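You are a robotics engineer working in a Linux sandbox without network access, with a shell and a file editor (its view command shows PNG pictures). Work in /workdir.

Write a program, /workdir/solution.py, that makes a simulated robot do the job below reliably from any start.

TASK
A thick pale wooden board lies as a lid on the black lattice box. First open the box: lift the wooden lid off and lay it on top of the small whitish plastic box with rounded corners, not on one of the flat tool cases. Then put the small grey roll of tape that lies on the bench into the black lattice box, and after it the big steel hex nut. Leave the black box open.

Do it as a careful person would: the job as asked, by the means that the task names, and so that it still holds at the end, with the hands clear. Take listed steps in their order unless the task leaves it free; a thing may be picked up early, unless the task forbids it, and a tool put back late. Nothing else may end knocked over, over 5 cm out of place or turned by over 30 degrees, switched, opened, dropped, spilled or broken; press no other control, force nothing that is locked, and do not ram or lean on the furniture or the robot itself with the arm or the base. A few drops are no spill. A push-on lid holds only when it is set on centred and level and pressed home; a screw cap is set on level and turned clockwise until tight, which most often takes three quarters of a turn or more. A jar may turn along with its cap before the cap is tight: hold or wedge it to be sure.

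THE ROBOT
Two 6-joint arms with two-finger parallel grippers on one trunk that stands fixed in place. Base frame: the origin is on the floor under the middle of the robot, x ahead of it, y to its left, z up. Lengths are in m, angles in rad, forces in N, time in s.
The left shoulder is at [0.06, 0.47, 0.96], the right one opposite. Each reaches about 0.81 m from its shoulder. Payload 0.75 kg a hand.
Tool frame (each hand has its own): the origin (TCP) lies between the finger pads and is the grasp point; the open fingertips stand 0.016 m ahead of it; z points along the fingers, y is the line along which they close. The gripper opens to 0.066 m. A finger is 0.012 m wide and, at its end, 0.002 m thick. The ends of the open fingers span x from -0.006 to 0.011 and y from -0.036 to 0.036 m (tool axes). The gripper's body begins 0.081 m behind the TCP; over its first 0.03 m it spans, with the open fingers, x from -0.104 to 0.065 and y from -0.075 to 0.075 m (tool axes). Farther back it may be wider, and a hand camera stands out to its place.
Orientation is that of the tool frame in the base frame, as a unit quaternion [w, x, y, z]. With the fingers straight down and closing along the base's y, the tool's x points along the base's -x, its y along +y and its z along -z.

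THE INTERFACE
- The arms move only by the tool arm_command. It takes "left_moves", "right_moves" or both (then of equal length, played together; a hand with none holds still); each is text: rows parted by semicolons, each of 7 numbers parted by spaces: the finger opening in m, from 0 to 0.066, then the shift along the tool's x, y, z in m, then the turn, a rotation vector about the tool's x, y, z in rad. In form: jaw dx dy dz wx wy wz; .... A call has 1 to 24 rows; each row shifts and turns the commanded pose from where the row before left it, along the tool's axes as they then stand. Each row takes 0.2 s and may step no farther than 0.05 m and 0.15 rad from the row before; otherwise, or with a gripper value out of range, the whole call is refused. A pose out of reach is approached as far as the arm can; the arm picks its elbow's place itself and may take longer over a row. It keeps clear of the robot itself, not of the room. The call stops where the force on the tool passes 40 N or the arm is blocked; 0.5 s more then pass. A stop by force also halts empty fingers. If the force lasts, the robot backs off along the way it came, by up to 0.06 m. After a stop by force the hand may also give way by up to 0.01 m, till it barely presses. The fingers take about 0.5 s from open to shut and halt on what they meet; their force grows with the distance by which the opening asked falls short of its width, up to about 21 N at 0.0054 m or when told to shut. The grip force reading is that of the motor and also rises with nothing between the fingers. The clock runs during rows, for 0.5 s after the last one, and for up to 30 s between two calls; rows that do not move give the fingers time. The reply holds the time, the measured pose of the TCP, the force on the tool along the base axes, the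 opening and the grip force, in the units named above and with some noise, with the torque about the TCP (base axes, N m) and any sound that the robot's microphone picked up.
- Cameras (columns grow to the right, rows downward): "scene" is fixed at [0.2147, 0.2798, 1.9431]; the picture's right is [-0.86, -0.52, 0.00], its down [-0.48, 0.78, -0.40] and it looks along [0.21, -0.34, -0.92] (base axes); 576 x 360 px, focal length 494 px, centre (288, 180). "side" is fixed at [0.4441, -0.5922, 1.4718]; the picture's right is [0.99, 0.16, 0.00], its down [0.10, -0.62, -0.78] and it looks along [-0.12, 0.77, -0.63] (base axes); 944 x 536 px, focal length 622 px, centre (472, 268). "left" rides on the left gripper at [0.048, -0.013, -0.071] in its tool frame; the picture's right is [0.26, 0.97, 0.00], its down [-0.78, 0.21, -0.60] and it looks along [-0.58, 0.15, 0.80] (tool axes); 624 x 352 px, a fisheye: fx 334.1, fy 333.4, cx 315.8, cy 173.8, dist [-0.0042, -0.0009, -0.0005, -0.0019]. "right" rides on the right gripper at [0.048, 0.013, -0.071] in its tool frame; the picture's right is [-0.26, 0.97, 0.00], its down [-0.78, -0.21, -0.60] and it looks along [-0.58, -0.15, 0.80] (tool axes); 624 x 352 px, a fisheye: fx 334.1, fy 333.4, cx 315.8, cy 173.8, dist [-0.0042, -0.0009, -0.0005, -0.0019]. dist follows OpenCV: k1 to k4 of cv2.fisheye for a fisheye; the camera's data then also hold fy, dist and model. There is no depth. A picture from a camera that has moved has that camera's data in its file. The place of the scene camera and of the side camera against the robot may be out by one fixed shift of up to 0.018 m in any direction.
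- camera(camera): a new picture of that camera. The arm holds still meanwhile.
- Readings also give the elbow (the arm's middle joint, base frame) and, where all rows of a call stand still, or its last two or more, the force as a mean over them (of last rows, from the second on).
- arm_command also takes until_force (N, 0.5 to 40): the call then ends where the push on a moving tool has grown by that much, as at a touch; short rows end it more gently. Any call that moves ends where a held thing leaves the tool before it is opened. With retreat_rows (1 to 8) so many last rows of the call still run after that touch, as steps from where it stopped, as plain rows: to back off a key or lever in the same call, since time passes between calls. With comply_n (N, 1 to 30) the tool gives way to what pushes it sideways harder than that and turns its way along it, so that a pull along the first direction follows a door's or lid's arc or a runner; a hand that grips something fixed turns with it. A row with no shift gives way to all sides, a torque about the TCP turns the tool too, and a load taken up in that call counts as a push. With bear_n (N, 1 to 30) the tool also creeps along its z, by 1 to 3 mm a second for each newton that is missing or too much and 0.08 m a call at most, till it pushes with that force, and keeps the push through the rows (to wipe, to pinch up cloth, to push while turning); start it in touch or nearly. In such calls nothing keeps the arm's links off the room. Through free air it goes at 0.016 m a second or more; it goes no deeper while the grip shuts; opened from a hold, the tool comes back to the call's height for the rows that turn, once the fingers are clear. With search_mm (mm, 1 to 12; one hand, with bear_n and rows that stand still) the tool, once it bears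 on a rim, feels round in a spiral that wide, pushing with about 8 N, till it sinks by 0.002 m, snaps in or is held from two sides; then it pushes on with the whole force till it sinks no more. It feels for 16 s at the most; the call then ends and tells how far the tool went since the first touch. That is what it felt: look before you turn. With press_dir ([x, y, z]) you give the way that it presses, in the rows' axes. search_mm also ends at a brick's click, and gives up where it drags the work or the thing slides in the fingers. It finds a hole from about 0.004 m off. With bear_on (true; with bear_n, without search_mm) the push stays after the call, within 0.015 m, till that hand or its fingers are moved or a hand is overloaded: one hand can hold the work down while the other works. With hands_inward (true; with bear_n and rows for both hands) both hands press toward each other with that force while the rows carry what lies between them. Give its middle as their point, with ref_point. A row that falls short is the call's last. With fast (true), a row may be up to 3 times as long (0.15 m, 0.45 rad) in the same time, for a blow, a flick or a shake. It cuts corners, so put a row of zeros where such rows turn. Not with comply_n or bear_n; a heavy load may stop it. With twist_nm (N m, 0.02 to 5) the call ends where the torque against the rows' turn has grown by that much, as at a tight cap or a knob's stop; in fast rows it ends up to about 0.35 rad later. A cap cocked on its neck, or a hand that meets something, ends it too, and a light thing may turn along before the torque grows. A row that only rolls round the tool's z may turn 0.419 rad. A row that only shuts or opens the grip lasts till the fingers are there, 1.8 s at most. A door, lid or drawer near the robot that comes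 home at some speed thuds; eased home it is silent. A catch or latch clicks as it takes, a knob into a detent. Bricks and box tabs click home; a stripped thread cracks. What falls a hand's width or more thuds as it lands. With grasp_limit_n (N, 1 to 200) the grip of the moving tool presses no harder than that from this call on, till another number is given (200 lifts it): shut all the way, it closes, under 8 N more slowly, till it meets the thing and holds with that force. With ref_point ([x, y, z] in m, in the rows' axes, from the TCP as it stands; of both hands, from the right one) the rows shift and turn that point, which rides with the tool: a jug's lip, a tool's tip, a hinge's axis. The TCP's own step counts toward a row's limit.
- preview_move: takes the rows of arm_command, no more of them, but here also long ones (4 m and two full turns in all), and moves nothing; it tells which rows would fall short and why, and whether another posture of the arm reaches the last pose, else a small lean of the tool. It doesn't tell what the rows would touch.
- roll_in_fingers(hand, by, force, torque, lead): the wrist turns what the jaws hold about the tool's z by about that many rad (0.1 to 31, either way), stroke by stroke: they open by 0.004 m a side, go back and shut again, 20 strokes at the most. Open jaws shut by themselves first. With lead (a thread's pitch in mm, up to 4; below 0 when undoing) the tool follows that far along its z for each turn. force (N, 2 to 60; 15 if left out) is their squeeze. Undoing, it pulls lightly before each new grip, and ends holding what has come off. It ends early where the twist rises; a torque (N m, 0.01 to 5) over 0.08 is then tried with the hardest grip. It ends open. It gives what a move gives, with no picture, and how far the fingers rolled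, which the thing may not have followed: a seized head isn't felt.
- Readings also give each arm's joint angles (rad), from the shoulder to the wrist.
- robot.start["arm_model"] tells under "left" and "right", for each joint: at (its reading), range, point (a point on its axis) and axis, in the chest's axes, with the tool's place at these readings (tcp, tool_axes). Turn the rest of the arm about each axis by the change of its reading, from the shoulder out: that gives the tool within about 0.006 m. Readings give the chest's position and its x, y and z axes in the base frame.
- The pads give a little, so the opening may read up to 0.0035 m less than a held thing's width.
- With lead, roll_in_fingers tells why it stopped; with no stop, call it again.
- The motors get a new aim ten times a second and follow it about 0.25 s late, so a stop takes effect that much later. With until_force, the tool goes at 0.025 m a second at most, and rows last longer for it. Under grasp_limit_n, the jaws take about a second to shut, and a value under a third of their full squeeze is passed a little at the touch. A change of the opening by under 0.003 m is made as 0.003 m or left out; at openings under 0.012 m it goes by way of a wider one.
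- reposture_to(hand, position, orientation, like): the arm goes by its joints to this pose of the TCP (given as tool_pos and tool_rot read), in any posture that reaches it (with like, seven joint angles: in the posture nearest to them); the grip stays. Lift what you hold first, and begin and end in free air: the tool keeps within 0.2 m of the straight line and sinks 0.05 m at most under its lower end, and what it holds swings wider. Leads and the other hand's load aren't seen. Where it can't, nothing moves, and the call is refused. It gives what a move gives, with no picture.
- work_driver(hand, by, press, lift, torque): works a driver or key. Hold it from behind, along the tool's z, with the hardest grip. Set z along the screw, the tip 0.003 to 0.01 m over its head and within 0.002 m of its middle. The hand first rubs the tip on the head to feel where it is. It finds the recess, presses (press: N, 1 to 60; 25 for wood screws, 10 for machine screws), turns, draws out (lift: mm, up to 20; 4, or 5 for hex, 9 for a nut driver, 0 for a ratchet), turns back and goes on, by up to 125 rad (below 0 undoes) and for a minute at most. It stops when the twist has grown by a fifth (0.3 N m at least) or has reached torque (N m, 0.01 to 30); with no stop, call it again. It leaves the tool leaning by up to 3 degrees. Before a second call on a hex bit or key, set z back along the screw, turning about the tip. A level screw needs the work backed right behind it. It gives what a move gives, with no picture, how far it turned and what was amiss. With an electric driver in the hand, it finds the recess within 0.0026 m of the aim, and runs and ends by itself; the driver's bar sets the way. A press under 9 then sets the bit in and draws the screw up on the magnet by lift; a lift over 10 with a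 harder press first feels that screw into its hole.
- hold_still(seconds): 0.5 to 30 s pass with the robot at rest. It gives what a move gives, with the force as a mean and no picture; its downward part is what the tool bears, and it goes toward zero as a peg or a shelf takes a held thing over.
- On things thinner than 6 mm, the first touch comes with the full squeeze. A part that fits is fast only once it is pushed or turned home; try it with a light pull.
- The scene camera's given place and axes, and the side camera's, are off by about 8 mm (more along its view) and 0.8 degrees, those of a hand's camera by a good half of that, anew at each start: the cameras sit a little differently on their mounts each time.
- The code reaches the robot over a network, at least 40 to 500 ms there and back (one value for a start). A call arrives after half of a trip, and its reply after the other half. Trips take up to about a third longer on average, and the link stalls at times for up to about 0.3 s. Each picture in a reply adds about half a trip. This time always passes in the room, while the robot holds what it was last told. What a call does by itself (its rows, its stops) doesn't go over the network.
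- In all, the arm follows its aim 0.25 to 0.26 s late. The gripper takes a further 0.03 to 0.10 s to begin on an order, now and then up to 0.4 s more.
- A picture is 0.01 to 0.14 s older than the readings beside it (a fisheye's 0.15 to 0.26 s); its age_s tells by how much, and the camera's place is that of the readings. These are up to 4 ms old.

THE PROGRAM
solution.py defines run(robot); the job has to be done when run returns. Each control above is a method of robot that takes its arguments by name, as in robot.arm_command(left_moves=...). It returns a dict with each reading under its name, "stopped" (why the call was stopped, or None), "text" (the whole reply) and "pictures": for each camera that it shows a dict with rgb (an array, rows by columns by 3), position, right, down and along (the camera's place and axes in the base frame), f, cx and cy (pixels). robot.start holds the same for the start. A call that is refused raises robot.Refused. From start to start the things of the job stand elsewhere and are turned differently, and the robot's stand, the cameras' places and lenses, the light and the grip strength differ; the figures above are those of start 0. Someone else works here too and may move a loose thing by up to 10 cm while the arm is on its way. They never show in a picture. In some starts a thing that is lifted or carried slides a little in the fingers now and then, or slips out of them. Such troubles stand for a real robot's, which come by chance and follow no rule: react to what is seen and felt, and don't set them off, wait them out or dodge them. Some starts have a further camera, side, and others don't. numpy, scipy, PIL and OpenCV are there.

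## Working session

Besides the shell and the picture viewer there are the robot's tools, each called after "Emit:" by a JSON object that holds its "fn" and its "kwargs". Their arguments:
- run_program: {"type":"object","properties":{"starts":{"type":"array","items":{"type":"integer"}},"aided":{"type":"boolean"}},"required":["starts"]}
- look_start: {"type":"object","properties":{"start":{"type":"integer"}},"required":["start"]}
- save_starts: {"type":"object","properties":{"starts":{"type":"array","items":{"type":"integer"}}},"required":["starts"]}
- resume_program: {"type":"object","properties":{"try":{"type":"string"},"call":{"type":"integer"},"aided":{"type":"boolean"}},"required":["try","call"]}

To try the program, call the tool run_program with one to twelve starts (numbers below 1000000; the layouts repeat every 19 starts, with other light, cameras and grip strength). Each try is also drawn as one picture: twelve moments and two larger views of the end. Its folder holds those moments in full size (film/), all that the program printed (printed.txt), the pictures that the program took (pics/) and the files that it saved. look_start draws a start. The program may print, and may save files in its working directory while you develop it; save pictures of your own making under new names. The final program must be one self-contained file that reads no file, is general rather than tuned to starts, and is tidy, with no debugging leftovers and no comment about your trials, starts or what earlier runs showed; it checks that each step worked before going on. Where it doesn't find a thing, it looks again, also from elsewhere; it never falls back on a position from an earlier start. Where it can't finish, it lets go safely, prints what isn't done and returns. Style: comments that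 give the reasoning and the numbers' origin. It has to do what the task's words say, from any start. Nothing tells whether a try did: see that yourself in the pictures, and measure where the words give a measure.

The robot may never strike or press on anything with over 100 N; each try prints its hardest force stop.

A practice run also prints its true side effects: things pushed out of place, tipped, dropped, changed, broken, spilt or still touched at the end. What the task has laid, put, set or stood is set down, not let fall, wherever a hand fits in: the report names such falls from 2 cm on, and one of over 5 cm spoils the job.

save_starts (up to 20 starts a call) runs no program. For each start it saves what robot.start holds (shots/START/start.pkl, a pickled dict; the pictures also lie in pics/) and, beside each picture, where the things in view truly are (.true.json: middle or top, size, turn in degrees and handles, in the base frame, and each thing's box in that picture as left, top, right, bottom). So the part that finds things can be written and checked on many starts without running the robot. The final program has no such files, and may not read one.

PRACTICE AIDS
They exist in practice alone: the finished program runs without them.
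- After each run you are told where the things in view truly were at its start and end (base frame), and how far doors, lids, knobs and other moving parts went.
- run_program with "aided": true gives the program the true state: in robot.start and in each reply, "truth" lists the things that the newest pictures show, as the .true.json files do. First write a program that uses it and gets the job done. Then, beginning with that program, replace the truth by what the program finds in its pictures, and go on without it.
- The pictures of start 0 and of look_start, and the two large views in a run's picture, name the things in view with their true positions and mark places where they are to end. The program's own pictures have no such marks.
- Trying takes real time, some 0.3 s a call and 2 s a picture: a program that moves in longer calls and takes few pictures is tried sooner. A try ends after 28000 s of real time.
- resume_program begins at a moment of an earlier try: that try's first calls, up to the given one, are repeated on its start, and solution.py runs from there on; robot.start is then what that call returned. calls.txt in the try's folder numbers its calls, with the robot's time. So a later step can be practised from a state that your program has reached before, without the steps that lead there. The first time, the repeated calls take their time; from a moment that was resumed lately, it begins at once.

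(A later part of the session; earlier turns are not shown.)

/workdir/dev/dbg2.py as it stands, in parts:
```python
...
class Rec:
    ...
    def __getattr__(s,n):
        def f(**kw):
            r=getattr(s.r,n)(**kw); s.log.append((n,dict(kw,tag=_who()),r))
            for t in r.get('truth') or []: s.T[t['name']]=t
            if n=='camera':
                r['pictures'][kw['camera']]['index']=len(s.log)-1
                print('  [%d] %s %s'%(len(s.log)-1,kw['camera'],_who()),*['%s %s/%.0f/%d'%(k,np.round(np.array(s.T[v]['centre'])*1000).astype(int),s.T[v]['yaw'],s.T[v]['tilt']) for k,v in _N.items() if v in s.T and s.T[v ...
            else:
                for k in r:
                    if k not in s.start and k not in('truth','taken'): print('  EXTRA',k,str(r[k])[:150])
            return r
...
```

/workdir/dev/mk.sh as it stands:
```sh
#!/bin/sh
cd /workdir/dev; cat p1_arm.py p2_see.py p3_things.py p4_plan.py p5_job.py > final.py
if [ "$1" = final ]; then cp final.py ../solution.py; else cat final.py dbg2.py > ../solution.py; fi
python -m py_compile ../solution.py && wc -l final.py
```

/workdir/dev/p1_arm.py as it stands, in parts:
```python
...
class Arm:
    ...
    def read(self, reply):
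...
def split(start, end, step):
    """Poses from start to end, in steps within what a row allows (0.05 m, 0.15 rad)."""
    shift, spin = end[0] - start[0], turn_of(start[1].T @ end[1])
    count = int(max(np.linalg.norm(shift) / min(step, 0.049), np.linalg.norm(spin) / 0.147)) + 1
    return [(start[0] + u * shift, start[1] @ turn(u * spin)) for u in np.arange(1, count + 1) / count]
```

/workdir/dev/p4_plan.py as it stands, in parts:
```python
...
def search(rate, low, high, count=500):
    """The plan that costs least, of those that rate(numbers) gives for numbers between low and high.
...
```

```bash
cd /workdir/dev; grep -v "joints allow" ../runs/025_start7/printed.txt | cut -c1-170 | head -20; sed -i "s/if k not in s.start and k not in('truth','taken')/if k not in s.start and k not in('truth','taken') and 'joints allow' not in k/" dbg2.py
```

```text
   4.2           l [ 241  563 1134] err [ 1  3 -6] rot 1.5 F [-7 -6 -8] jaw 0.066 q2 1.77
  13.2           l [ 305  245 1056] err [-5 -5  6] rot 1.7 F [ 6 -5  2] jaw 0.066 q2 2.75
[-0.64 -0.56  2.75  0.33 -0.57  1.3 ] [-0.61 -0.55  2.75  0.37 -0.56  1.27] [0.644, -0.564, 0.0, 2.752, -0.316, -0.562, -1.304]
  14.9           l [ 312  251 1101] err [2 1 1] rot 0.6 F [  4   1 -10] jaw 0.066 q2 2.63
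  23.9           l [ 235  570 1139] err [-5 10 -1] rot 4.4 F [ -5  -4 -11] jaw 0.066 q2 1.76
[ 0.49 -0.48  1.76  0.03  1.86 -0.03] [-0.489, -0.48, 0.0, 1.765, -0.031, 1.859, 0.033]
  33.0           l [ 326  211 1052] err [-4 -9  2] rot 2.0 F [ 4 -2  4] jaw 0.066 q2 2.54
[-1.19 -0.26  2.54 -1.13 -0.98  2.32] [-1.17 -0.26  2.54 -1.15 -0.99  2.34] [1.189, -0.258, 0.0, 2.538, 1.129, -0.981, -2.323]
  34.5           l [ 328  219 1101] err [-2 -1  1] rot 0.7 F [ -1  -1 -10] jaw 0.066 q2 2.44
  43.7           l [ 236  561 1139] err [-4  1 -1] rot 1.1 F [ 2 -1 -8] jaw 0.066 q2 1.77
[ 0.49 -0.48  1.77 -0.02  1.87  0.03] [-0.492, -0.485, 0.0, 1.766, 0.016, 1.871, -0.028]
  53.8           l [ 411  268 1050] err [ -9 -13   0] rot 2.5 F [ 0 -1  5] jaw 0.066 q2 2.33
[-0.08 -0.06  2.33  1.31 -1.12  0.72] [-0.05 -0.06  2.33  1.3  -1.11  0.74] [0.08, -0.065, 0.0, 2.334, -1.309, -1.121, -0.723]
  55.2           l [ 422  278 1097] err [ 2 -2 -3] rot 0.5 F [ 2 -1 -8] jaw 0.066 q2 2.24
  65.4           l [ 236  562 1142] err [-4  2  2] rot 1.2 F [  0   0 -10] jaw 0.066 q2 1.76
[ 0.49 -0.49  1.76 -0.01  1.87  0.01] [-0.492, -0.49, 0.0, 1.761, 0.01, 1.868, -0.014]
  EXTRA left hand out of reach, approached as far as the arm can row 9 (row 9: the arm would meet the other arm; short by 0.027 m and 0.07 rad)
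left arm stopped: out of reach
  73.6           l [ 468  -11 1172] err [0 0 0] rot 0.0 F [-10  11   1] jaw 0.066 q2 1.46
[-0.93  0.27  1.46 -1.11 -0.22  2.24] [-0.93  0.27  1.46 -1.11 -0.22  2.24] [0.93, 0.272, 0.0, 1.459, 1.119, -0.22, -2.25]
```

```bash
cd /workdir/dev; ./mk.sh; cat > s.py <<'E'
# short summary of runs: python s.py 026
import glob,sys,re
for d in sorted(glob.glob('/workdir/runs/%s*'%sys.argv[1])):
    L=open(d+'/printed.txt').read().splitlines(); print('==',d.split('/')[-1],len(L))
    for l in L:
        if re.search(r'^[A-Za-z]|EXTRA|None|Error|grip 0 ',l) : print('   ',l[:170])
E
```

```text
1219 final.py
```

Emit:
{"fn": "run_program", "kwargs": {"starts": [0,6,10,16], "aided": true}}

```text
start 0: the program ran to its end; ended at 192 s after 82 calls; force stops 18, the hardest at 40 N; side effects: none; picture: runs/026_start0/film.png
truly, at the start (base frame, m): shelf board middle [0.52, 0.13, 0.92], turned 90.0 degrees; screw assortment box middle [0.459, -0.217, 0.855], turned -176.0 degrees; tape roll middle [0.39, 0.0, 0.827], turned 0.0 degrees; plastic basket middle [0.52, 0.13, 0.855], turned 0.0 degrees; hex nut middle [0.473, 0.012, 0.816], turned -152.0 degrees; screwdriver middle [0.334, -0.211, 0.821], turned 80.0 degrees; bundled rag middle [0.359, -0.08, 0.827], turned 0.0 degrees; bundled rain hat middle [0.502, 0.712, 0.856], turned 20.0 degrees; work glove middle [0.427, 0.483, 0.852], turned 100.0 degrees; work glove middle [0.408, 0.478, 0.824], turned 70.0 degrees; parts list sheet middle [0.42, 0.97, 0.81], its own corners [[0.327, 0.835, 0.81], [0.527, 0.845, 0.81], [0.513, 1.105, 0.81], [0.313, 1.095, 0.81]], 100% lying open; cardboard box middle [0.435, -0.45, 0.91], turned 2.0 degrees; bottle middle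 [0.67, 0.83, 0.875], turned 0.0 degrees; box middle [0.61, 0.99, 0.89], turned 5.0 degrees; pump guide sheet middle [0.351, 0.214, 0.81], its own corners [[0.296, 0.12, 0.81], [0.416, 0.127, 0.81], [0.405, 0.307, 0.81], [0.285, 0.3, 0.811]], 100% lying open
truly, at the end (base frame, m): shelf board middle [0.513, 0.132, 0.92], turned 90.0 degrees; screw assortment box middle [0.459, -0.217, 0.855], turned -176.0 degrees; tape roll middle [0.39, 0.0, 0.827], turned 0.0 degrees; plastic basket middle [0.52, 0.13, 0.855], turned 0.0 degrees; hex nut middle [0.473, 0.012, 0.816], turned -152.0 degrees; cardboard box middle [0.435, -0.45, 0.91], turned 2.0 degrees; work glove middle [0.427, 0.483, 0.852], turned 100.0 degrees; work glove middle [0.408, 0.478, 0.824], turned 70.0 degrees; shopping bag middle [0.51, -0.705, 0.974]; hex bolt middle [0.348, 0.342, 0.817], turned 30.0 degrees; bundled rain hat middle [0.502, 0.712, 0.856], turned 20.0 degrees
15, the hardest at 40 N
 173.4 slide_lid l [ 427  184 1076] err [-6 -8  6] rot 2.0 F [-17  14 -11] jaw 0.066 q2 1.10
  [73] left slide_lid
      measure |n|0.1 [0 0] off [ 0.3  0.4 -0.2 -1.   0.6  1. ] step [0 0 0] as board [513 132 920] yaw 90 tilt 0 score 0.85 share 0.77 true err [-2  1  0] yaw 1
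  EXTRA stops so far 15, the hardest at 40 N
 176.5 slide_lid l [587 134 989] err [-1  0 -2] rot 0.4 F [-17  13  -4] jaw 0.066 q2 0.64
  EXTRA stops so far 15, the hardest at 40 N
 178.7 slide_lid l [614 134 938] err [0 0 1] rot 0.4 F [-21  14  -2] jaw 0.066 q2 0.59
  EXTRA stops so far 16, the hardest at 40 N
  EXTRA stopped in row 5 (left hand) the force on the tool passed its limit at 40 N (the readings are from after the stop); the commanded pose is now the measured one
left arm stopped: stopped in row 5 (left hand): the force on the tool passed its limit at 40 N (the readings are from after the stop); the commanded pose is now the measured one
 180.1 slide_lid l [608 136 928] err [0 0 0] rot 0.0 F [-26  20  -6] jaw 0.066 q2 0.66
  EXTRA stops so far 16, the hardest at 40 N
 182.8 slide_lid l [617 139 965] err [ -4   3 -12] rot 0.8 F [-9  6 -7] jaw 0.066 q2 0.39
Not done: the lid did not come to lie on the white box
  EXTRA stops so far 17, the hardest at 40 N
  EXTRA stopped in row 8 (left hand) the force on the tool passed its limit at 40 N (the readings are from after the stop); the commanded pose is now the measured one
left arm stopped: stopped in row 8 (left hand): the force on the tool passed its limit at 40 N (the readings are from after the stop); the commanded pose is now the measured one
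 184.8           l [ 622  135 1086] err [0 0 0] rot 0.0 F [-27  20 -14] jaw 0.066 q2 0.61
  EXTRA stops so far 18, the hardest at 40 N
  EXTRA stopped in row 4 (left hand) the force on the tool passed its limit at 40 N (the readings are from after the stop); the commanded pose is now the measured one
left arm stopped: stopped in row 4 (left hand): the force on the tool passed its limit at 40 N (the readings are from after the stop); the commanded pose is now the measured one
 186.1           l [ 616  141 1081] err [0 0 0] rot 0.0 F [-27  19 -13] jaw 0.066 q2 0.68
  EXTRA stops so far 18, the hardest at 40 N
 187.2           l [ 617  140 1092] err [ 1 -2 -8] rot 0.7 F [ 7 -5 -2] jaw 0.066 q2 0.66
  EXTRA stops so far 18, the hardest at 40 N
 192.4           l [ 237  559 1140] err [-3 -1  0] rot 1.5 F [7 2 2] jaw 0.066 q2 1.77
  [82] scene  board [513 132 920]/90/0

start 6: the program ran to its end; ended at 310 s after 149 calls; force stops 0; side effects: none; picture: runs/026_start6/film.png
truly, at the start (base frame, m): shelf board middle [0.536, 0.118, 0.92], turned 2.0 degrees; screw assortment box middle [0.502, -0.117, 0.855], turned -92.0 degrees; tape roll middle [0.39, 0.05, 0.827], turned 0.0 degrees; plastic basket middle [0.536, 0.118, 0.855], turned -88.0 degrees; hex nut middle [0.311, 0.128, 0.816], turned 68.0 degrees; screwdriver middle [0.334, -0.161, 0.821], turned 80.0 degrees; bundled rag middle [0.359, -0.03, 0.827], turned 0.0 degrees; pump guide sheet middle [0.351, 0.264, 0.81], its own corners [[0.296, 0.17, 0.81], [0.416, 0.177, 0.81], [0.405, 0.357, 0.81], [0.285, 0.35, 0.811]], 100% lying open; hex bolt middle [0.348, 0.392, 0.817], turned 30.0 degrees; cardboard box middle [0.435, -0.4, 0.91], turned 2.0 degrees; work glove middle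 [0.549, 0.328, 0.824], turned 92.0 degrees; work glove middle [0.427, 0.533, 0.852], turned 100.0 degrees
truly, at the end (base frame, m): shelf board middle [0.489, -0.11, 0.92], turned 17.0 degrees; screw assortment box middle [0.502, -0.117, 0.855], turned -92.0 degrees; tape roll middle [0.521, 0.163, 0.831], turned -132.0 degrees; plastic basket middle [0.536, 0.118, 0.855], turned -88.0 degrees; hex nut middle [0.535, 0.092, 0.82], turned 34.0 degrees; work glove middle [0.427, 0.533, 0.852], turned 100.0 degrees; work glove middle [0.408, 0.528, 0.824], turned 70.0 degrees; cardboard box middle [0.435, -0.4, 0.91], turned 2.0 degrees; hex bolt middle [0.348, 0.392, 0.817], turned 30.0 degrees; shopping bag middle [0.51, -0.655, 0.974]; bundled rain hat middle [0.502, 0.762, 0.856], turned 20.0 degrees; pump guide sheet middle [0.351, 0.264, 0.81], its own corners [[0.296, 0.17, 0.81], [0.416, 0.177, 0.81], [0.405, 0.357, 0.81], [0.285, 0.35, 0.811]], 100% lying open
truly, parts that move: plumbing cupboard door turns from 0 (shut) to 110 (open) degrees: 0 at the start, 0 to 0 on the way, 0 at the end
17 860] yaw 92 tilt 0 score 0.76 share 0.94 true err [ 0 -1  5] yaw 0
      locate(next 0.42) nut [314 129 816] yaw 29 tilt 0 score 0.54 share 1.00 true err [3 1 0] yaw -9
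 267.0 pick      l [ 317  129 1022] err [-1 -1 -8] rot 1.7 F [-10  13  -7] jaw 0.066 q2 1.37
 269.6 pick      l [321 128 931] err [ 3 -2  3] rot 0.5 F [ 2 -2  6] jaw 0.066 q2 1.60
 270.8 pick      l [318 130 927] err [ 0  0 -1] rot 0.4 F [ 10 -14  -2] jaw 0.066 q2 1.62
  [131] left pick
      locate(next 0.28) nut [312 124 823] yaw 38 tilt 0 score 0.74 share 1.00 true err [ 1 -4  7] yaw 0
 275.3 pick      l [316 123 874] err [ 0  0 -1] rot 0.3 F [ 2 -1  6] jaw 0.044 q2 1.68
  [133] left pick
      locate(next 0.00) nut [312 125 820] yaw 38 tilt 0 score 0.68 share 1.00 true err [ 1 -3  4] yaw 0
 277.9 pick      l [315 123 833] err [-1 -1  1] rot 0.1 F [ 0 -1  6] jaw 0.044 q2 1.73
  EXTRA left_mean force [2.0, -2.27, 6.98]
  EXTRA right_mean force [-0.14, 0.06, 0.09]
 279.3 grip 0 [315 123 832] opening 0.0257 force 26.3
 282.3 pick      l [317 124 932] err [2 0 1] rot 0.3 F [  1  -2 -10] jaw 0.0257 q2 1.59
 285.3 set_in    l [ 314  125 1009] err [-2  1 -1] rot 0.3 F [ 2 -1 -9] jaw 0.0257 q2 1.43
 288.9 set_in    l [ 540   90 1008] err [ 0 -3 -2] rot 0.9 F [-24  18  -9] jaw 0.0257 q2 0.64
 290.9 set_in    l [542  93 949] err [2 0 4] rot 1.0 F [-24  18  -6] jaw 0.0257 q2 0.68
 291.8 set_in    l [540  92 944] err [0 0 0] rot 0.4 F [-24  19  -6] jaw 0.0257 q2 0.67
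  [141] left set_in nut [541  92 928]/34/14
      measure |n|0.6 [-2  1] off [ 0.2  0.2 -0.7  0.7  1.1 -0. ] step [0 3 0] as black box [534 115 854] yaw 92 tilt 1 score 0.75 share 0.43 true err [-2 -3 -1] yaw 0
 294.6 set_in    l [537  91 864] err [-1 -2  0] rot 0.3 F [-26  20  -1] jaw 0.0257 q2 0.60
 296.8 set_in    l [537  95 837] err [-1  1  1] rot 0.4 F [0 1 7] jaw 0.0257 q2 0.69
  EXTRA left_mean force [-12.17, 9.69, -1.07]
  EXTRA right_mean force [-0.45, -0.29, 0.06]
 298.6 grip 0.044 [537  95 837] opening 0.0437 force 0.1
 300.9 set_in    l [538  95 879] err [  0   1 -15] rot 1.3 F [ 16 -11  -4] jaw 0.0437 q2 0.65
  [146] left set_in nut [535  92 820]/34/0
      locate(next 0.27) nut [536  96 824] yaw 4 tilt 0 score 0.74 share 1.00 true err [1 4 4] yaw 0
 304.3           l [ 538   95 1103] err [0 2 3] rot 0.9 F [ 26 -20  12] jaw 0.0437 q2 0.71
 309.3           l [ 237  558 1131] err [-3 -2 -9] rot 1.5 F [ -6  -5 -10] jaw 0.0658 q2 1.79
  [149] scene 
Done: the lid lies on the white box, the tape and the nut in the black box.

start 10: the program ran to its end; ended at 221 s after 90 calls; force stops 0; side effects: none; picture: runs/026_start10/film.png
truly, at the start (base frame, m): shelf board middle [0.553, 0.104, 0.92], turned 178.0 degrees; screw assortment box middle [0.464, -0.171, 0.855], turned -4.0 degrees; tape roll middle [0.39, 0.05, 0.827], turned 0.0 degrees; plastic basket middle [0.553, 0.104, 0.855], turned 88.0 degrees; hex nut middle [0.319, 0.117, 0.816], turned 175.0 degrees; screwdriver middle [0.334, -0.161, 0.821], turned 80.0 degrees; pump guide sheet middle [0.351, 0.264, 0.81], its own corners [[0.296, 0.17, 0.81], [0.416, 0.177, 0.81], [0.405, 0.357, 0.81], [0.285, 0.35, 0.811]], 100% lying open; bundled rag middle [0.359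, -0.03, 0.827], turned 0.0 degrees; hex bolt middle [0.348, 0.392, 0.817], turned 30.0 degrees; cardboard box middle [0.435, -0.4, 0.91], turned 2.0 degrees; work glove middle [0.549, 0.328, 0.824], turned 92.0 degrees; work glove middle [0.427, 0.533, 0.852], turned 100.0 degrees; work glove middle [0.408, 0.528, 0.824], turned 70.0 degrees
truly, at the end (base frame, m): shelf board middle [0.551, 0.176, 0.92], turned 179.0 degrees; screw assortment box middle [0.464, -0.171, 0.855], turned -4.0 degrees; tape roll middle [0.39, 0.05, 0.827], turned 0.0 degrees; plastic basket middle [0.553, 0.105, 0.855], turned 88.0 degrees; hex nut middle [0.319, 0.117, 0.816], turned 175.0 degrees; cardboard box middle [0.435, -0.4, 0.91], turned 2.0 degrees; work glove middle [0.408, 0.528, 0.824], turned 70.0 degrees; shopping bag middle [0.51, -0.655, 0.974]; hex bolt middle [0.348, 0.392, 0.817], turned 30.0 degrees
F [-12  10   0] jaw 0.0661 q2 0.60
 180.1 slide_lid l [540  70 934] err [-1 -2 -1] rot 0.3 F [-17  12  -3] jaw 0.0661 q2 0.60
 182.2 slide_lid l [546  87 939] err [ 0 -2  4] rot 0.9 F [ 30 -23   4] jaw 0.0661 q2 0.70
  [74] left slide_lid
      measure |n|0.6 [0 0] off [-2.3  1.   0.2  4.2 -0.3 -2. ] step [-1  0 -6] as board [552 176 925] yaw 179 tilt 1 score 0.56 share 0.28 true err [1 2 5] yaw 0
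 184.0 slide_lid l [544  91 940] err [-2 -4  4] rot 1.0 F [ 29 -22   5] jaw 0.0661 q2 0.74
  [76] left slide_lid board [551 176 920]/179/0
      measure |n|1.3 None off [-2.3  1.   0.2  4.2 -0.3 -2. ] step [0 0 0] as board [553 176 923] yaw 178 tilt 1 score 0.33 share 0.30 true err [2 0 3] yaw -1
 187.7 slide_lid l [544  85 996] err [-1  1 11] rot 1.5 F [ 15 -10   2] jaw 0.0661 q2 0.40
 190.0 open_box  l [ 546   82 1094] err [ 0 -1 -6] rot 0.4 F [ 29 -21  14] jaw 0.0661 q2 0.62
 195.2 open_box  l [ 238  561 1136] err [-2  1 -4] rot 1.4 F [ -6  -6 -11] jaw 0.0661 q2 1.77
  [80] scene open_box
      locate(next 0.57) board [546 172 918] yaw -1 tilt 0 score 0.84 share 1.00 true err [-5 -4 -2] yaw 0
      locate(next 0.44) black box [548 104 854] yaw -92 tilt 0 score 0.58 share 0.50 true err [-5 -1 -1] yaw 0
      locate(next 0.34) tape [391  49 828] yaw -0 tilt 0 score 0.69 share 1.00 true err [ 1 -1  1] yaw 0
      locate(next 0.42) nut [321 115 817] yaw 17 tilt 0 score 0.67 share 1.00 true err [ 2 -2  1] yaw -8
 201.1 slide_lid l [ 458  217 1072] err [-3 -7  2] rot 0.9 F [-17  11 -11] jaw 0.0661 q2 1.07
  [82] left slide_lid
      measure |n|0.7 [0 0] off [-2.3  0.6 -0.1  4.2 -0.2 -2.3] step [0 0 5] as board [544 172 914] yaw -1 tilt 1 score 0.80 share 0.90 true err [-7 -4 -6] yaw -0
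 204.9 slide_lid l [525  80 992] err [ 0 -2 -1] rot 0.2 F [ 6 -4  8] jaw 0.0661 q2 0.45
 207.6 slide_lid l [536  76 935] err [-2  2  0] rot 0.5 F [ 4 -3  6] jaw 0.0661 q2 0.60
 209.7 slide_lid l [541  87 935] err [-1 -3  0] rot 0.3 F [ 20 -16   1] jaw 0.0661 q2 0.66
  [86] left slide_lid
      measure |n|1.7 None off [-2.3  0.6 -0.1  4.2 -0.2 -2.3] step [0 0 0] as board [543 162 918] yaw -3 tilt 1 score 0.55 share 0.21 true err [ -8 -14  -2] yaw -2
 213.4 slide_lid l [537  82 983] err [-5  4 -2] rot 0.2 F [11 -9 -3] jaw 0.0661 q2 0.39
Not done: the lid did not come to lie on the white box
 215.5           l [ 543   78 1100] err [1 0 0] rot 0.1 F [ 26 -20  11] jaw 0.0661 q2 0.64
 220.8           l [ 236  560 1135] err [-4  0 -5] rot 1.2 F [ -6  -7 -11] jaw 0.0661 q2 1.79
  [90] scene

start 16: the program ran to its end; ended at 240 s after 115 calls; force stops 0; side effects: screw assortment box x1 was pushed out of place; shelf board was dropped, not set down; shelf board was let fall 7 cm into its place; picture: runs/026_start16/film.png
truly, at the start (base frame, m): shelf board middle [0.47, 0.18, 0.92], turned 90.0 degrees; screw assortment box middle [0.454, -0.052, 0.855], turned 8.0 degrees; tape roll middle [0.34, 0.05, 0.827], turned 0.0 degrees; plastic basket middle [0.47, 0.18, 0.855], turned 0.0 degrees; hex nut middle [0.408, 0.054, 0.816], turned 86.0 degrees; bundled rag middle [0.309, -0.03, 0.827], turned 0.0 degrees; screwdriver middle [0.284, -0.161, 0.821], turned 80.0 degrees; pump guide sheet middle [0.301, 0.264, 0.81], its own corners [[0.246, 0.17, 0.81], [0.366, 0.177, 0.81], [0.355, 0.357, 0.81], [0.235, 0.35, 0.811]], 100% lying open; hex bolt middle [0.298, 0.392, 0.817], turned 30.0 degrees; work glove middle [0.499, 0.328, 0.824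], turned 92.0 degrees; heater guide sheet middle [0.67, -0.12, 0.97], its own corners [[0.769, -0.212, 0.97], [0.781, -0.043, 0.97], [0.571, -0.028, 0.97], [0.559, -0.197, 0.97]], 100% lying open; cardboard box middle [0.385, -0.4, 0.91], turned 2.0 degrees; work glove middle [0.377, 0.533, 0.852], turned 100.0 degrees; cardboard box middle [0.67, -0.12, 0.89], turned 0.0 degrees; work glove middle [0.358, 0.528, 0.824], turned 70.0 degrees
truly, at the end (base frame, m): shelf board middle [0.353, -0.143, 0.843], turned 91.0 degrees; screw assortment box middle [0.376, -0.01, 0.855], turned 3.0 degrees; tape roll middle [0.34, 0.075, 0.827], turned 2.0 degrees; plastic basket middle [0.469, 0.18, 0.855], turned 0.0 degrees; hex nut middle [0.402, 0.069, 0.816], turned 91.0 degrees; work glove middle [0.377, 0.533, 0.852], turned 100.0 degrees; cardboard box middle [0.385, -0.4, 0.91], turned 2.0 degrees; work glove middle [0.358, 0.528, 0.824], turned 70.0 degrees; shopping bag middle [0.46, -0.655, 0.974]; hex bolt middle [0.298, 0.392, 0.817], turned 30.0 degrees; bundled rain hat middle [0.452, 0.762, 0.856], turned 20.0 degrees; pump guide sheet middle [0.301, 0.264, 0.81], its own corners [[0.246, 0.17, 0.81], [0.366, 0.177, 0.81], [0.355, 0.357, 0.81], [0.235, 0.35, 0.811]], 100% lying open; box middle [0.34, -0.835, 0.852], turned 6.0 degrees
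e 0.38 true err [3 4 4] yaw 0
 204.6 carry_lid l [ 365  -26 1038] err [ 1  1 -2] rot 0.4 F [ -2  14 -10] jaw 0.0397 q2 1.64
 206.6 carry_lid l [367 -33 980] err [0 0 0] rot 0.2 F [-3 12 -2] jaw 0.0397 q2 1.63
  [98] left watch_lid board [427 -52 979]/96/3
      fit [ 0 -5 -1] board [425 -47 976] yaw 97 tilt 3 score 0.49 share 0.46 true err [-2  5 -3] yaw 1
  [99] scene watch_lid
      fit [0 5 0] board [428 -48 977] yaw 96 tilt 3 score 0.76 share 0.91 true err [ 1  4 -2] yaw 0
      locate(next 0.45) white box [458 -48 859] yaw 8 tilt 0 score 0.49 share 0.33 true err [4 4 4] yaw 0
 209.2 carry_lid l [ 372  -49 1005] err [0 0 1] rot 0.5 F [ -5  16 -10] jaw 0.0397 q2 1.54
 211.0 carry_lid l [374 -51 956] err [ 2  1 -2] rot 0.7 F [-3 15 -2] jaw 0.0397 q2 1.53
  [102] left watch_lid board [433 -70 955]/97/3
      fit [ 2 -6  1] board [433 -71 954] yaw 97 tilt 3 score 0.48 share 0.60 true err [ 0 -1 -1] yaw 0
  [103] scene watch_lid
      fit [-1  6  0] board [435 -66 954] yaw 97 tilt 3 score 0.75 share 0.86 true err [ 2  4 -1] yaw -0
      locate(next 0.45) white box [458 -48 858] yaw 8 tilt 0 score 0.48 share 0.29 true err [4 4 3] yaw 0
 214.9 lay_lid   l [374 -49 931] err [ 0 -3 11] rot 1.6 F [-5 15  2] jaw 0.0397 q2 1.53
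 216.3 lay_lid   l [374 -49 924] err [ 1 -3  4] rot 1.2 F [-2  3  6] jaw 0.0403 q2 1.53
  EXTRA left_mean force [-0.64, 1.12, 1.0]
  EXTRA right_mean force [-0.02, 0.3, 0.02]
 218.6 grip 0.05 [375 -49 926] opening 0.0496 force 0.1
  EXTRA left_mean force [-1.73, 3.38, 3.83]
  EXTRA right_mean force [-0.09, -0.01, -0.01]
 220.0 grip 0.066 [375 -49 934] opening 0.0647 force 0.1
 221.1 lay_lid   l [375 -49 933] err [ 5 -1 13] rot 1.9 F [ 3  1 13] jaw 0.0641 q2 1.52
 223.2 lay_lid   l [357 -41 934] err [ 6  1 11] rot 1.8 F [ 12 -18   5] jaw 0.0638 q2 1.57
 226.6 lay_lid   l [304 -27 933] err [1 0 5] rot 0.7 F [ 10 -18   8] jaw 0.0635 q2 1.69
 229.2 open_box  l [ 294  -35 1066] err [-10  -7 -34] rot 3.4 F [ 0  0 -9] jaw 0.0655 q2 1.57
 239.3 open_box  l [ 237  555 1137] err [-3 -5 -3] rot 2.1 F [11  4  8] jaw 0.0655 q2 1.78
  [114] scene open_box board [ 353 -143  843]/91/9 white box [376 -10 855]/3/0 tape [340  75 827]/2/90 nut [402  69 816]/91/0
      locate(next 0.57) board [ 364 -127  923] yaw 1 tilt 0 score 0.67 share 1.00 true err [11 16 80] yaw -90
      locate(next 0.46) black box [470 180 850] yaw 0 tilt 0 score 0.77 share 1.00 true err [ 1  0 -5] yaw 0
Not done: the lid lies neither on the black box nor on the white one
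  [115] scene
```

```bash
cd /workdir/dev; for s in 6 16; do echo == $s; grep -v "EXTRA\|open_box  [lr]\|locate.*\(tape\|nut\)" ../runs/026_start$s/printed.txt | cut -c1-175 | awk '/slide_lid|pinch_lid|measure|grip 0 |lay_lid|grip 0.0[56]/{print} /scene stow/{exit}' | sed -n 1,46p; done; python - <<'E'
import cv2,glob,numpy as np
fs=sorted(glob.glob('/workdir/runs/026_start16/film/*')); print([f.split('/')[-1] for f in fs])
E
```

```text
== 6
  15.3 slide_lid l [ 460  178 1074] err [-2 -6  4] rot 0.4 F [-19  14 -11] jaw 0.066 q2 0.89
  [6] left slide_lid
      measure |n|1.0 [-8 -5] off [ 0.   0.4  0.1  1.   0.2 -0.5] step [ 2  3 -4] as board [534 114 925] yaw 1 tilt 1 score 0.79 share 0.87 true err [-2 -4  5] yaw -1
  18.5 slide_lid l [524  41 990] err [-1 -1  0] rot 0.2 F [-20  17  -4] jaw 0.066 q2 0.69
  20.5 slide_lid l [541  21 935] err [ 0  0 -1] rot 0.5 F [-23  20  -4] jaw 0.066 q2 0.57
  24.3 slide_lid l [532  94 926] err [ -5  -3 -10] rot 1.0 F [ 19 -17   0] jaw 0.066 q2 1.11
  [10] left slide_lid board [530 182 920]/3/0
      measure |n|0.8 None off [ 0.   0.4  0.1  1.   0.2 -0.5] step [0 0 0] as board [527 178 919] yaw 2 tilt 0 score 0.50 share 0.15 true err [-3 -4 -1] yaw -1
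  27.3 slide_lid l [538  86 981] err [ 0  0 -6] rot 0.4 F [-4  4 -7] jaw 0.066 q2 0.90
  39.9 slide_lid l [ 444  234 1073] err [-1 -2  3] rot 0.7 F [-15  10  -9] jaw 0.066 q2 1.20
  [16] left slide_lid
      measure |n|0.2 [0 0] off [-0.1  0.4  0.   0.9  0.2 -0.7] step [ 0 -1  0] as board [530 186 920] yaw 3 tilt 0 score 0.77 share 0.88 true err [0 4 0] yaw -0
  43.6 slide_lid l [529  97 993] err [-1 -3 -1] rot 0.2 F [-18  12  -5] jaw 0.066 q2 0.40
  46.2 slide_lid l [537  86 935] err [ 1 -1  0] rot 0.3 F [ 3 -1  6] jaw 0.066 q2 0.55
  48.1 slide_lid l [535 101 931] err [-3 -4 -4] rot 0.8 F [ 19 -18   0] jaw 0.066 q2 0.68
  [20] left slide_lid board [530 184 920]/2/0
      measure |n|0.9 None off [-0.1  0.4  0.   0.9  0.2 -0.7] step [0 0 0] as board [525 184 919] yaw 3 tilt 0 score 0.62 share 0.24 true err [-5  0 -1] yaw 1
  51.6 slide_lid l [533  96 983] err [-6  3 -3] rot 0.4 F [ 16 -12   1] jaw 0.066 q2 0.40
  64.9 slide_lid l [ 442  235 1071] err [-2 -3  1] rot 0.8 F [-15  10  -9] jaw 0.066 q2 1.21
  [27] left slide_lid
      measure |n|0.1 [0 0] off [-0.1  0.4  0.   0.9  0.2 -0.7] step [0 0 0] as board [530 186 920] yaw 2 tilt 0 score 0.76 share 0.87 true err [0 2 0] yaw 0
  68.8 slide_lid l [528  96 994] err [ 0 -2  0] rot 0.2 F [-18  14  -5] jaw 0.066 q2 0.40
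  71.3 slide_lid l [536  88 932] err [ 0 -1 -4] rot 0.5 F [-7  7  2] jaw 0.066 q2 0.57
  73.3 slide_lid l [539 104 939] err [-1 -3  4] rot 0.6 F [ 29 -24   3] jaw 0.066 q2 0.68
  [31] left slide_lid
      measure |n|1.4 [ 0 -7] off [ 0.7  0.1  0.1  1.3  0.6 -0.4] step [5 9 3] as board [530 176 917] yaw 2 tilt 0 score 0.60 share 0.29 true err [ 0 -8 -3] yaw -0
  74.8 slide_lid l [538 116 942] err [-1 -3  7] rot 0.9 F [ 27 -22   4] jaw 0.0658 q2 0.78
  [33] left slide_lid board [529 187 920]/0/0
      measure |n|1.0 [-1  0] off [ 0.9  0.1  0.   1.3  0.6 -0.7] step [1 1 1] as board [532 198 920] yaw 1 tilt 0 score 0.69 share 0.35 true err [ 3 11  0] yaw 1
  78.2 slide_lid l [ 540  110 1002] err [-1  1 16] rot 1.2 F [-4  3 -6] jaw 0.066 q2 0.40
  92.0 slide_lid l [ 441  237 1073] err [-2 -4  3] rot 0.9 F [-12   8  -7] jaw 0.066 q2 1.22
  [40] left slide_lid
      measure |n|1.1 [0 2] off [ 0.1  0.5 -0.1  0.9  0.5 -0.6] step [-3 -7 -2] as board [533 200 923] yaw 1 tilt 0 score 0.79 share 0.90 true err [ 4 13  3] yaw 1
  95.6 slide_lid l [525 105 993] err [ 0  1 -2] rot 0.5 F [-12   9  -2] jaw 0.066 q2 0.39
  98.2 slide_lid l [531  91 929] err [ 0 -3 -6] rot 0.2 F [ 6 -4  6] jaw 0.066 q2 0.57
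  99.8 slide_lid l [529  95 941] err [-1  2  6] rot 0.5 F [ 0 -1 -8] jaw 0.066 q2 0.55
 100.9 slide_lid l [531  93 938] err [1 0 3] rot 0.5 F [ 28 -21   3] jaw 0.066 q2 0.58
 102.3 slide_lid l [534 107 935] err [-2 -1  0] rot 0.2 F [ 30 -21   4] jaw 0.066 q2 0.65
  [46] left slide_lid
      measure |n|1.1 [-6  1] off [ 0.4  0.7 -0.4  1.1 -0.  -0.1] step [ 4  2 -1] as board [524 194 921] yaw 1 tilt 1 score 0.67 share 0.30 true err [-5  7  1] yaw 1
 103.7 slide_lid l [534 111 937] err [-1  0  1] rot 0.5 F [-3  0 -7] jaw 0.066 q2 0.68
  [48] left slide_lid board [529 188 920]/0/0
      measure |n|1.3 [-1 -7] off [ 0.7  0.7 -0.2  1.2 -0.2  0.3] step [ 2  3 -1] as board [526 187 921] yaw 1 tilt 0 score 0.65 share 0.27 true err [-3 -1  1] yaw 1
 105.0 slide_lid l [533 115 937] err [-2 -3  1] rot 0.7 F [ 28 -22   4] jaw 0.066 q2 0.74
  [50] left slide_lid board [527 190 920]/0/0
      measure |n|0.7 None off [ 0.7  0.7 -0.2  1.2 -0.2  0.3] step [0 0 0] as board [526 192 921] yaw 1 tilt 0 score 0.69 share 0.25 true err [-1  2  1] yaw 1
== 16
  15.1 slide_lid l [ 397  235 1072] err [-3 -6  2] rot 0.6 F [-14  10  -9] jaw 0.0661 q2 1.40
  [6] left slide_lid
      measure |n|1.5 [-12  -4] off [ 0.9  0.5  0.  -0.7  0.3 -2.1] step [ 2  3 -4] as board [469 175 925] yaw 87 tilt 1 score 0.85 share 0.87 true err [-1 -5  5] yaw -3
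  18.3 slide_lid l [558 183 993] err [-1 -3 -1] rot 0.9 F [-30  18 -11] jaw 0.0661 q2 0.54
  20.8 slide_lid l [565 186 924] err [ -2   1 -11] rot 1.0 F [11 -8  4] jaw 0.0661 q2 0.78
  22.2 slide_lid l [568 186 935] err [ 0  1 -1] rot 0.5 F [ 1  0 -7] jaw 0.0661 q2 0.74
  26.0 slide_lid l [495 186 938] err [3 2 3] rot 0.6 F [ 24 -15   2] jaw 0.0661 q2 1.25
  [11] left slide_lid board [412 183 920]/90/0
      measure |n|1.8 None off [ 0.9  0.5  0.  -0.7  0.3 -2.1] step [0 0 0] as board [418 171 926] yaw 90 tilt 1 score 0.50 share 0.19 true err [  6 -12   6] yaw 0
  29.3 slide_lid l [503 184 985] err [-1  0 -1] rot 0.7 F [ -2   0 -10] jaw 0.0661 q2 1.07
  40.8 slide_lid l [ 334  246 1069] err [-2  0 -1] rot 1.0 F [-10  10  -9] jaw 0.0661 q2 1.63
  [17] left slide_lid
      measure |n|0.4 [-1  0] off [ 0.9  0.7 -0.  -0.8  0.2 -2.1] step [ 1  0 -1] as board [412 184 921] yaw 90 tilt 0 score 0.83 share 0.78 true err [0 1 1] yaw -0
  44.2 slide_lid l [498 188 994] err [-3 -2 -1] rot 0.8 F [-19  12  -6] jaw 0.0661 q2 1.06
  46.4 slide_lid l [511 189 938] err [ 1 -1  2] rot 0.6 F [ 4 -4  7] jaw 0.0661 q2 1.18
  48.2 slide_lid l [491 185 926] err [ 2  2 -9] rot 1.2 F [ 21 -14   2] jaw 0.0661 q2 1.25
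  [21] left slide_lid board [404 181 920]/90/0
      measure |n|0.6 None off [ 0.9  0.7 -0.  -0.8  0.2 -2.1] step [0 0 0] as board [402 175 920] yaw 91 tilt 0 score 0.56 share 0.20 true err [-2 -6  0] yaw 1
  51.4 slide_lid l [501 183 976] err [ 0  0 -9] rot 0.8 F [-6  3 -9] jaw 0.0661 q2 1.08
  63.0 slide_lid l [ 327  241 1071] err [-2 -4  1] rot 1.0 F [-10  10  -8] jaw 0.0661 q2 1.64
  [27] left slide_lid
      measure |n|0.3 [-1  0] off [ 1.   0.7 -0.1 -0.8  0.2 -2.1] step [0 0 0] as board [405 181 920] yaw 91 tilt 0 score 0.83 share 0.80 true err [1 0 0] yaw 1
  66.3 slide_lid l [493 186 993] err [-1 -1 -1] rot 0.6 F [-20  14  -8] jaw 0.0661 q2 1.09
  68.7 slide_lid l [502 187 938] err [0 0 2] rot 0.3 F [ 3 -3  8] jaw 0.0661 q2 1.21
  70.5 slide_lid l [488 186 927] err [ 3  3 -8] rot 1.0 F [ 22 -14   2] jaw 0.0661 q2 1.28
  [31] left slide_lid board [401 181 920]/90/0
      measure |n|0.5 None off [ 1.   0.7 -0.1 -0.8  0.2 -2.1] step [0 0 0] as board [400 177 919] yaw 91 tilt 0 score 0.56 share 0.21 true err [-1 -4 -1] yaw 1
  73.8 slide_lid l [498 185 974] err [  1   1 -11] rot 0.9 F [ -2   0 -10] jaw 0.0661 q2 1.10
  85.3 slide_lid l [ 326  242 1071] err [-1 -3  1] rot 1.1 F [-10  10  -7] jaw 0.0661 q2 1.65
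  [37] left slide_lid
      measure |n|0.3 [-1  1] off [ 1.   0.8 -0.2 -0.8  0.2 -2.2] step [0 0 0] as board [402 182 920] yaw 91 tilt 0 score 0.84 share 0.80 true err [1 1 0] yaw 1
  88.5 slide_lid l [489 185 993] err [-1 -2 -2] rot 1.0 F [-20  15  -8] jaw 0.0661 q2 1.11
  91.0 slide_lid l [501 186 937] err [ 1 -2  2] rot 0.7 F [ 2 -2  7] jaw 0.0661 q2 1.22
  92.9 slide_lid l [486 185 928] err [ 3  2 -7] rot 1.0 F [ 22 -14   1] jaw 0.0661 q2 1.28
  [41] left slide_lid board [400 182 920]/90/0
      measure |n|0.3 None off [ 1.   0.8 -0.2 -0.8  0.2 -2.2] step [0 0 0] as board [399 177 919] yaw 91 tilt 0 score 0.62 share 0.25 true err [-1 -5 -1] yaw 1
  96.2 slide_lid l [497 185 977] err [ 2  1 -8] rot 0.9 F [-3  0 -9] jaw 0.0661 q2 1.10
 107.8 slide_lid l [ 323  247 1072] err [-2  1  2] rot 1.3 F [-10  10  -8] jaw 0.0661 q2 1.66
  [47] left slide_lid
      measure |n|0.2 [0 0] off [ 1.   0.8 -0.2 -0.8  0.2 -2.2] step [0 0 0] as board [401 182 920] yaw 90 tilt 0 score 0.83 share 0.79 true err [2 1 0] yaw 0
 111.1 slide_lid l [489 186 992] err [-1 -1 -3] rot 1.1 F [-19  15  -8] jaw 0.0661 q2 1.12
 113.5 slide_lid l [500 186 939] err [ 1 -2  4] rot 0.9 F [ 3 -4  8] jaw 0.0661 q2 1.23
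 114.5 slide_lid l [499 187 934] err [ 1  0 -1] rot 0.2 F [ 2 -2  4] jaw 0.0661 q2 1.23
 116.4 slide_lid l [484 186 927] err [ 1  3 -8] rot 0.8 F [ 22 -14   1] jaw 0.0661 q2 1.30
  [52] left slide_lid board [397 182 920]/90/0
      measure |n|1.4 None off [ 1.   0.8 -0.2 -0.8  0.2 -2.2] step [0 0 0] as board [403 183 927] yaw 91 tilt 1 score 0.53 share 0.11 true err [6 1 7] yaw 1
['00_0s.png', '01_21s.png', '02_41s.png', '03_58s.png', '04_80s.png', '05_96s.png', '06_120s.png', '07_143s.png', '08_179s.png', '09_192s.png', '10_223s.png', '11_240s.png']
```

View /workdir/runs/026_start16/film.png

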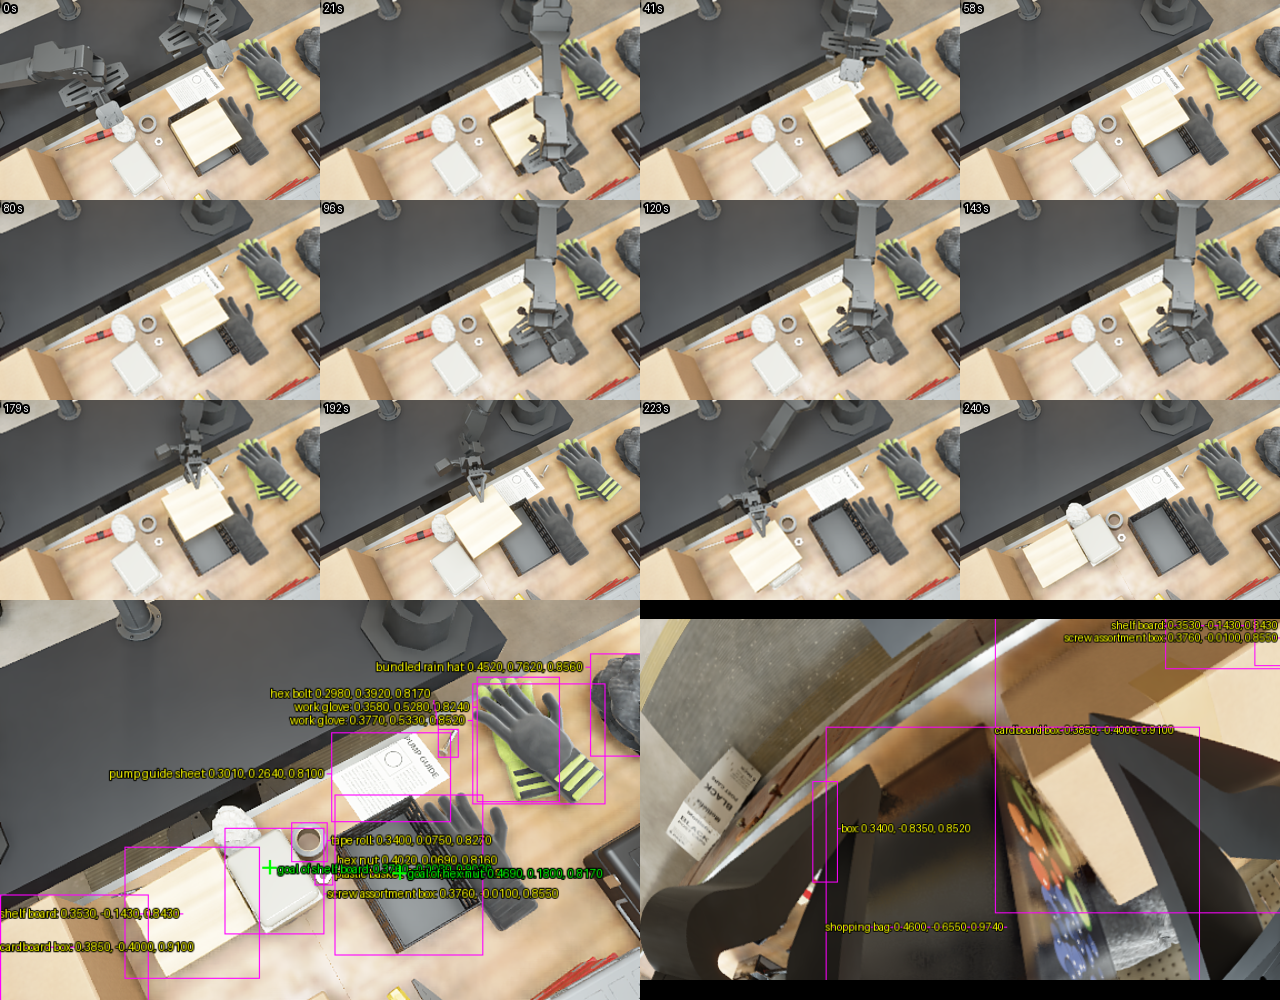

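```bash
cd /workdir/dev; grep -v "EXTRA\|open_box  [lr]\|locate.*\(tape\|nut\)" ../runs/026_start6/printed.txt | cut -c1-165 | sed -n '/pinch_lid/,/scene stow/p' | grep -v "carry_lid l" | sed -n '1,22p;34,60p'; grep -v "EXTRA" ../runs/026_start16/printed.txt | cut -c1-165 | sed -n '/pinch_lid/,/watch_lid/p'
```

```text
 130.5 pinch_lid l [ 439  287 1029] err [ -8 -11  -1] rot 2.4 F [-1 -2  6] jaw 0.066 q2 2.35
 132.9 pinch_lid l [449 298 981] err [2 0 1] rot 0.3 F [ 2 -1  7] jaw 0.066 q2 2.39
  [59] left pinch_lid
      measure |n|1.1 [-1  1] off [-0.1  1.  -1.2  1.3  0.2 -0.1] step [ 3 -5  2] as board [524 199 918] yaw 1 tilt 0 score 0.59 share 0.45 true err [-3  9 -2] yaw 1
 135.6 pinch_lid l [446 297 920] err [-1 -2  0] rot 0.5 F [0 0 7] jaw 0.066 q2 2.41
  [61] left pinch_lid
      measure |n|1.2 [0 1] off [-0.2  0.5 -1.   1.   0.5  0. ] step [0 0 2] as board [526 194 918] yaw -1 tilt 0 score 0.48 share 0.73 true err [-1  4 -2] yaw -1
 138.1 pinch_lid l [480 256 922] err [2 0 2] rot 0.6 F [-11   4   6] jaw 0.066 q2 2.26
  [63] left pinch_lid
      measure |n|0.8 [ 1 -1] off [-0.   0.5 -0.7  1.1  0.5 -0. ] step [-1  1 -1] as board [528 192 921] yaw -1 tilt 0 score 0.65 share 0.48 true err [1 2 1] yaw -1
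 140.2 pinch_lid l [489 240 918] err [ 0  0 -1] rot 0.5 F [-10   3   6] jaw 0.066 q2 2.21
 141.6 grip 0 [491 240 920] opening 0.0408 force 26.4
  [68] left watch_lid board [528 188 987]/0/3
      fit [-1 -6  1] board [525 186 989] yaw -1 tilt 3 score 0.59 share 0.39 true err [-3 -2  2] yaw -1
  [69] scene watch_lid
      fit [2 3 1] board [527 189 989] yaw 1 tilt 3 score 0.83 share 0.84 true err [-1  1  2] yaw 1
      locate(next 0.57) white box [ 505 -115  860] yaw 88 tilt 0 score 0.60 share 0.98 true err [3 2 5] yaw 0
  [74] left watch_lid board [423  25 991]/18/3
      fit [ 0 -1  1] board [420  19 994] yaw 17 tilt 3 score 0.64 share 0.41 true err [-3 -6  3] yaw -1
  [75] scene watch_lid
      fit [3 3 0] board [425  25 995] yaw 19 tilt 3 score 0.82 share 0.88 true err [2 0 4] yaw 1
      locate(next 0.53) white box [ 505 -115  861] yaw 89 tilt 0 score 0.61 share 0.98 true err [3 2 6] yaw 1
      fit [0 0 0] board [ 488 -113  962] yaw 18 tilt 3 score 0.63 share 0.41 true err [-2 -2  3] yaw -0
  [89] scene watch_lid
      fit [0 0 0] board [ 493 -108  962] yaw 19 tilt 3 score 0.79 share 0.89 true err [3 3 3] yaw 1
      locate(next 0.51) white box [368 212 870] yaw 92 tilt 0 score 0.55 share 1.00 true err [-134  329   15] yaw 4
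 180.5 lay_lid   l [436 -77 934] err [ 1 -1 14] rot 1.7 F [-10  16   3] jaw 0.0398 q2 1.51
 181.7 lay_lid   l [437 -75 924] err [2 1 4] rot 0.8 F [-3  3  5] jaw 0.0408 q2 1.51
 183.7 grip 0.05 [437 -75 924] opening 0.0498 force 0.0
 184.9 grip 0.066 [437 -75 923] opening 0.0658 force 0.1
 186.3 lay_lid   l [437 -70 919] err [ 4  3 -1] rot 1.2 F [  8 -17  -9] jaw 0.0658 q2 1.54
 187.8 lay_lid   l [421 -58 922] err [4 2 0] rot 0.6 F [  9 -17  -9] jaw 0.0658 q2 1.63
 190.6 lay_lid   l [378 -29 931] err [0 1 2] rot 0.2 F [  7 -14  -8] jaw 0.0658 q2 1.84
  [100] scene open_box board [ 489 -110  920]/17/0
      locate(next 0.55) board [ 492 -107  922] yaw 18 tilt 0 score 0.76 share 1.00 true err [3 3 2] yaw 1
  [101] scene stow
 162.8 pinch_lid l [ 282  219 1037] err [ -6 -11   7] rot 2.9 F [3 0 8] jaw 0.0661 q2 2.70
 165.3 pinch_lid l [288 229 981] err [ 0 -1  1] rot 0.6 F [ 0 -3 10] jaw 0.0661 q2 2.78
  [71] left pinch_lid
      measure |n|2.0 [-3  1] off [ 1.2  1.6 -1.7 -0.5  1.6 -1.8] step [ 1 -9 -1] as board [396 192 922] yaw 91 tilt 1 score 0.69 share 0.32 true err [ 0 10  2] yaw 1
 168.0 pinch_lid l [286 230 921] err [ 1 -2  1] rot 0.2 F [ 3 -6 10] jaw 0.0661 q2 2.80
  [73] left pinch_lid
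      measure |n|1.3 [1 0] off [ 1.   0.8 -1.4 -0.7  1.3 -1.6] step [-1  1  4] as board [397 181 914] yaw 90 tilt 1 score 0.70 share 0.43 true err [ 1 -1 -6] yaw 0
 170.6 pinch_lid l [328 214 917] err [-1  4 -3] rot 0.8 F [-6  8  7] jaw 0.0661 q2 2.69
 171.6 pinch_lid l [330 211 915] err [ 0  1 -4] rot 1.0 F [ -5   3 -14] jaw 0.0661 q2 2.68
 172.6 pinch_lid l [329 208 921] err [-1 -2  1] rot 0.6 F [  0   2 -10] jaw 0.0661 q2 2.68
  [77] left pinch_lid
      measure |n|1.3 [0 2] off [ 0.8  1.1 -1.7 -0.7  1.4 -1.3] step [-1 -2 -1] as board [397 187 921] yaw 91 tilt 0 score 0.62 share 0.45 true err [1 5 1] yaw 1
 174.5 pinch_lid l [343 205 921] err [0 0 2] rot 0.1 F [-6  8  4] jaw 0.0661 q2 2.64
 175.9 grip 0 [344 205 921] opening 0.0409 force 33.6
 178.5 carry_lid l [344 210 974] err [  0   4 -15] rot 2.5 F [  0   0 -28] jaw 0.0397 q2 2.64
 179.8 carry_lid l [342 204 988] err [-2 -1 -1] rot 0.6 F [  0  -1 -25] jaw 0.0397 q2 2.63
  [82] left watch_lid board [397 179 983]/89/3
```

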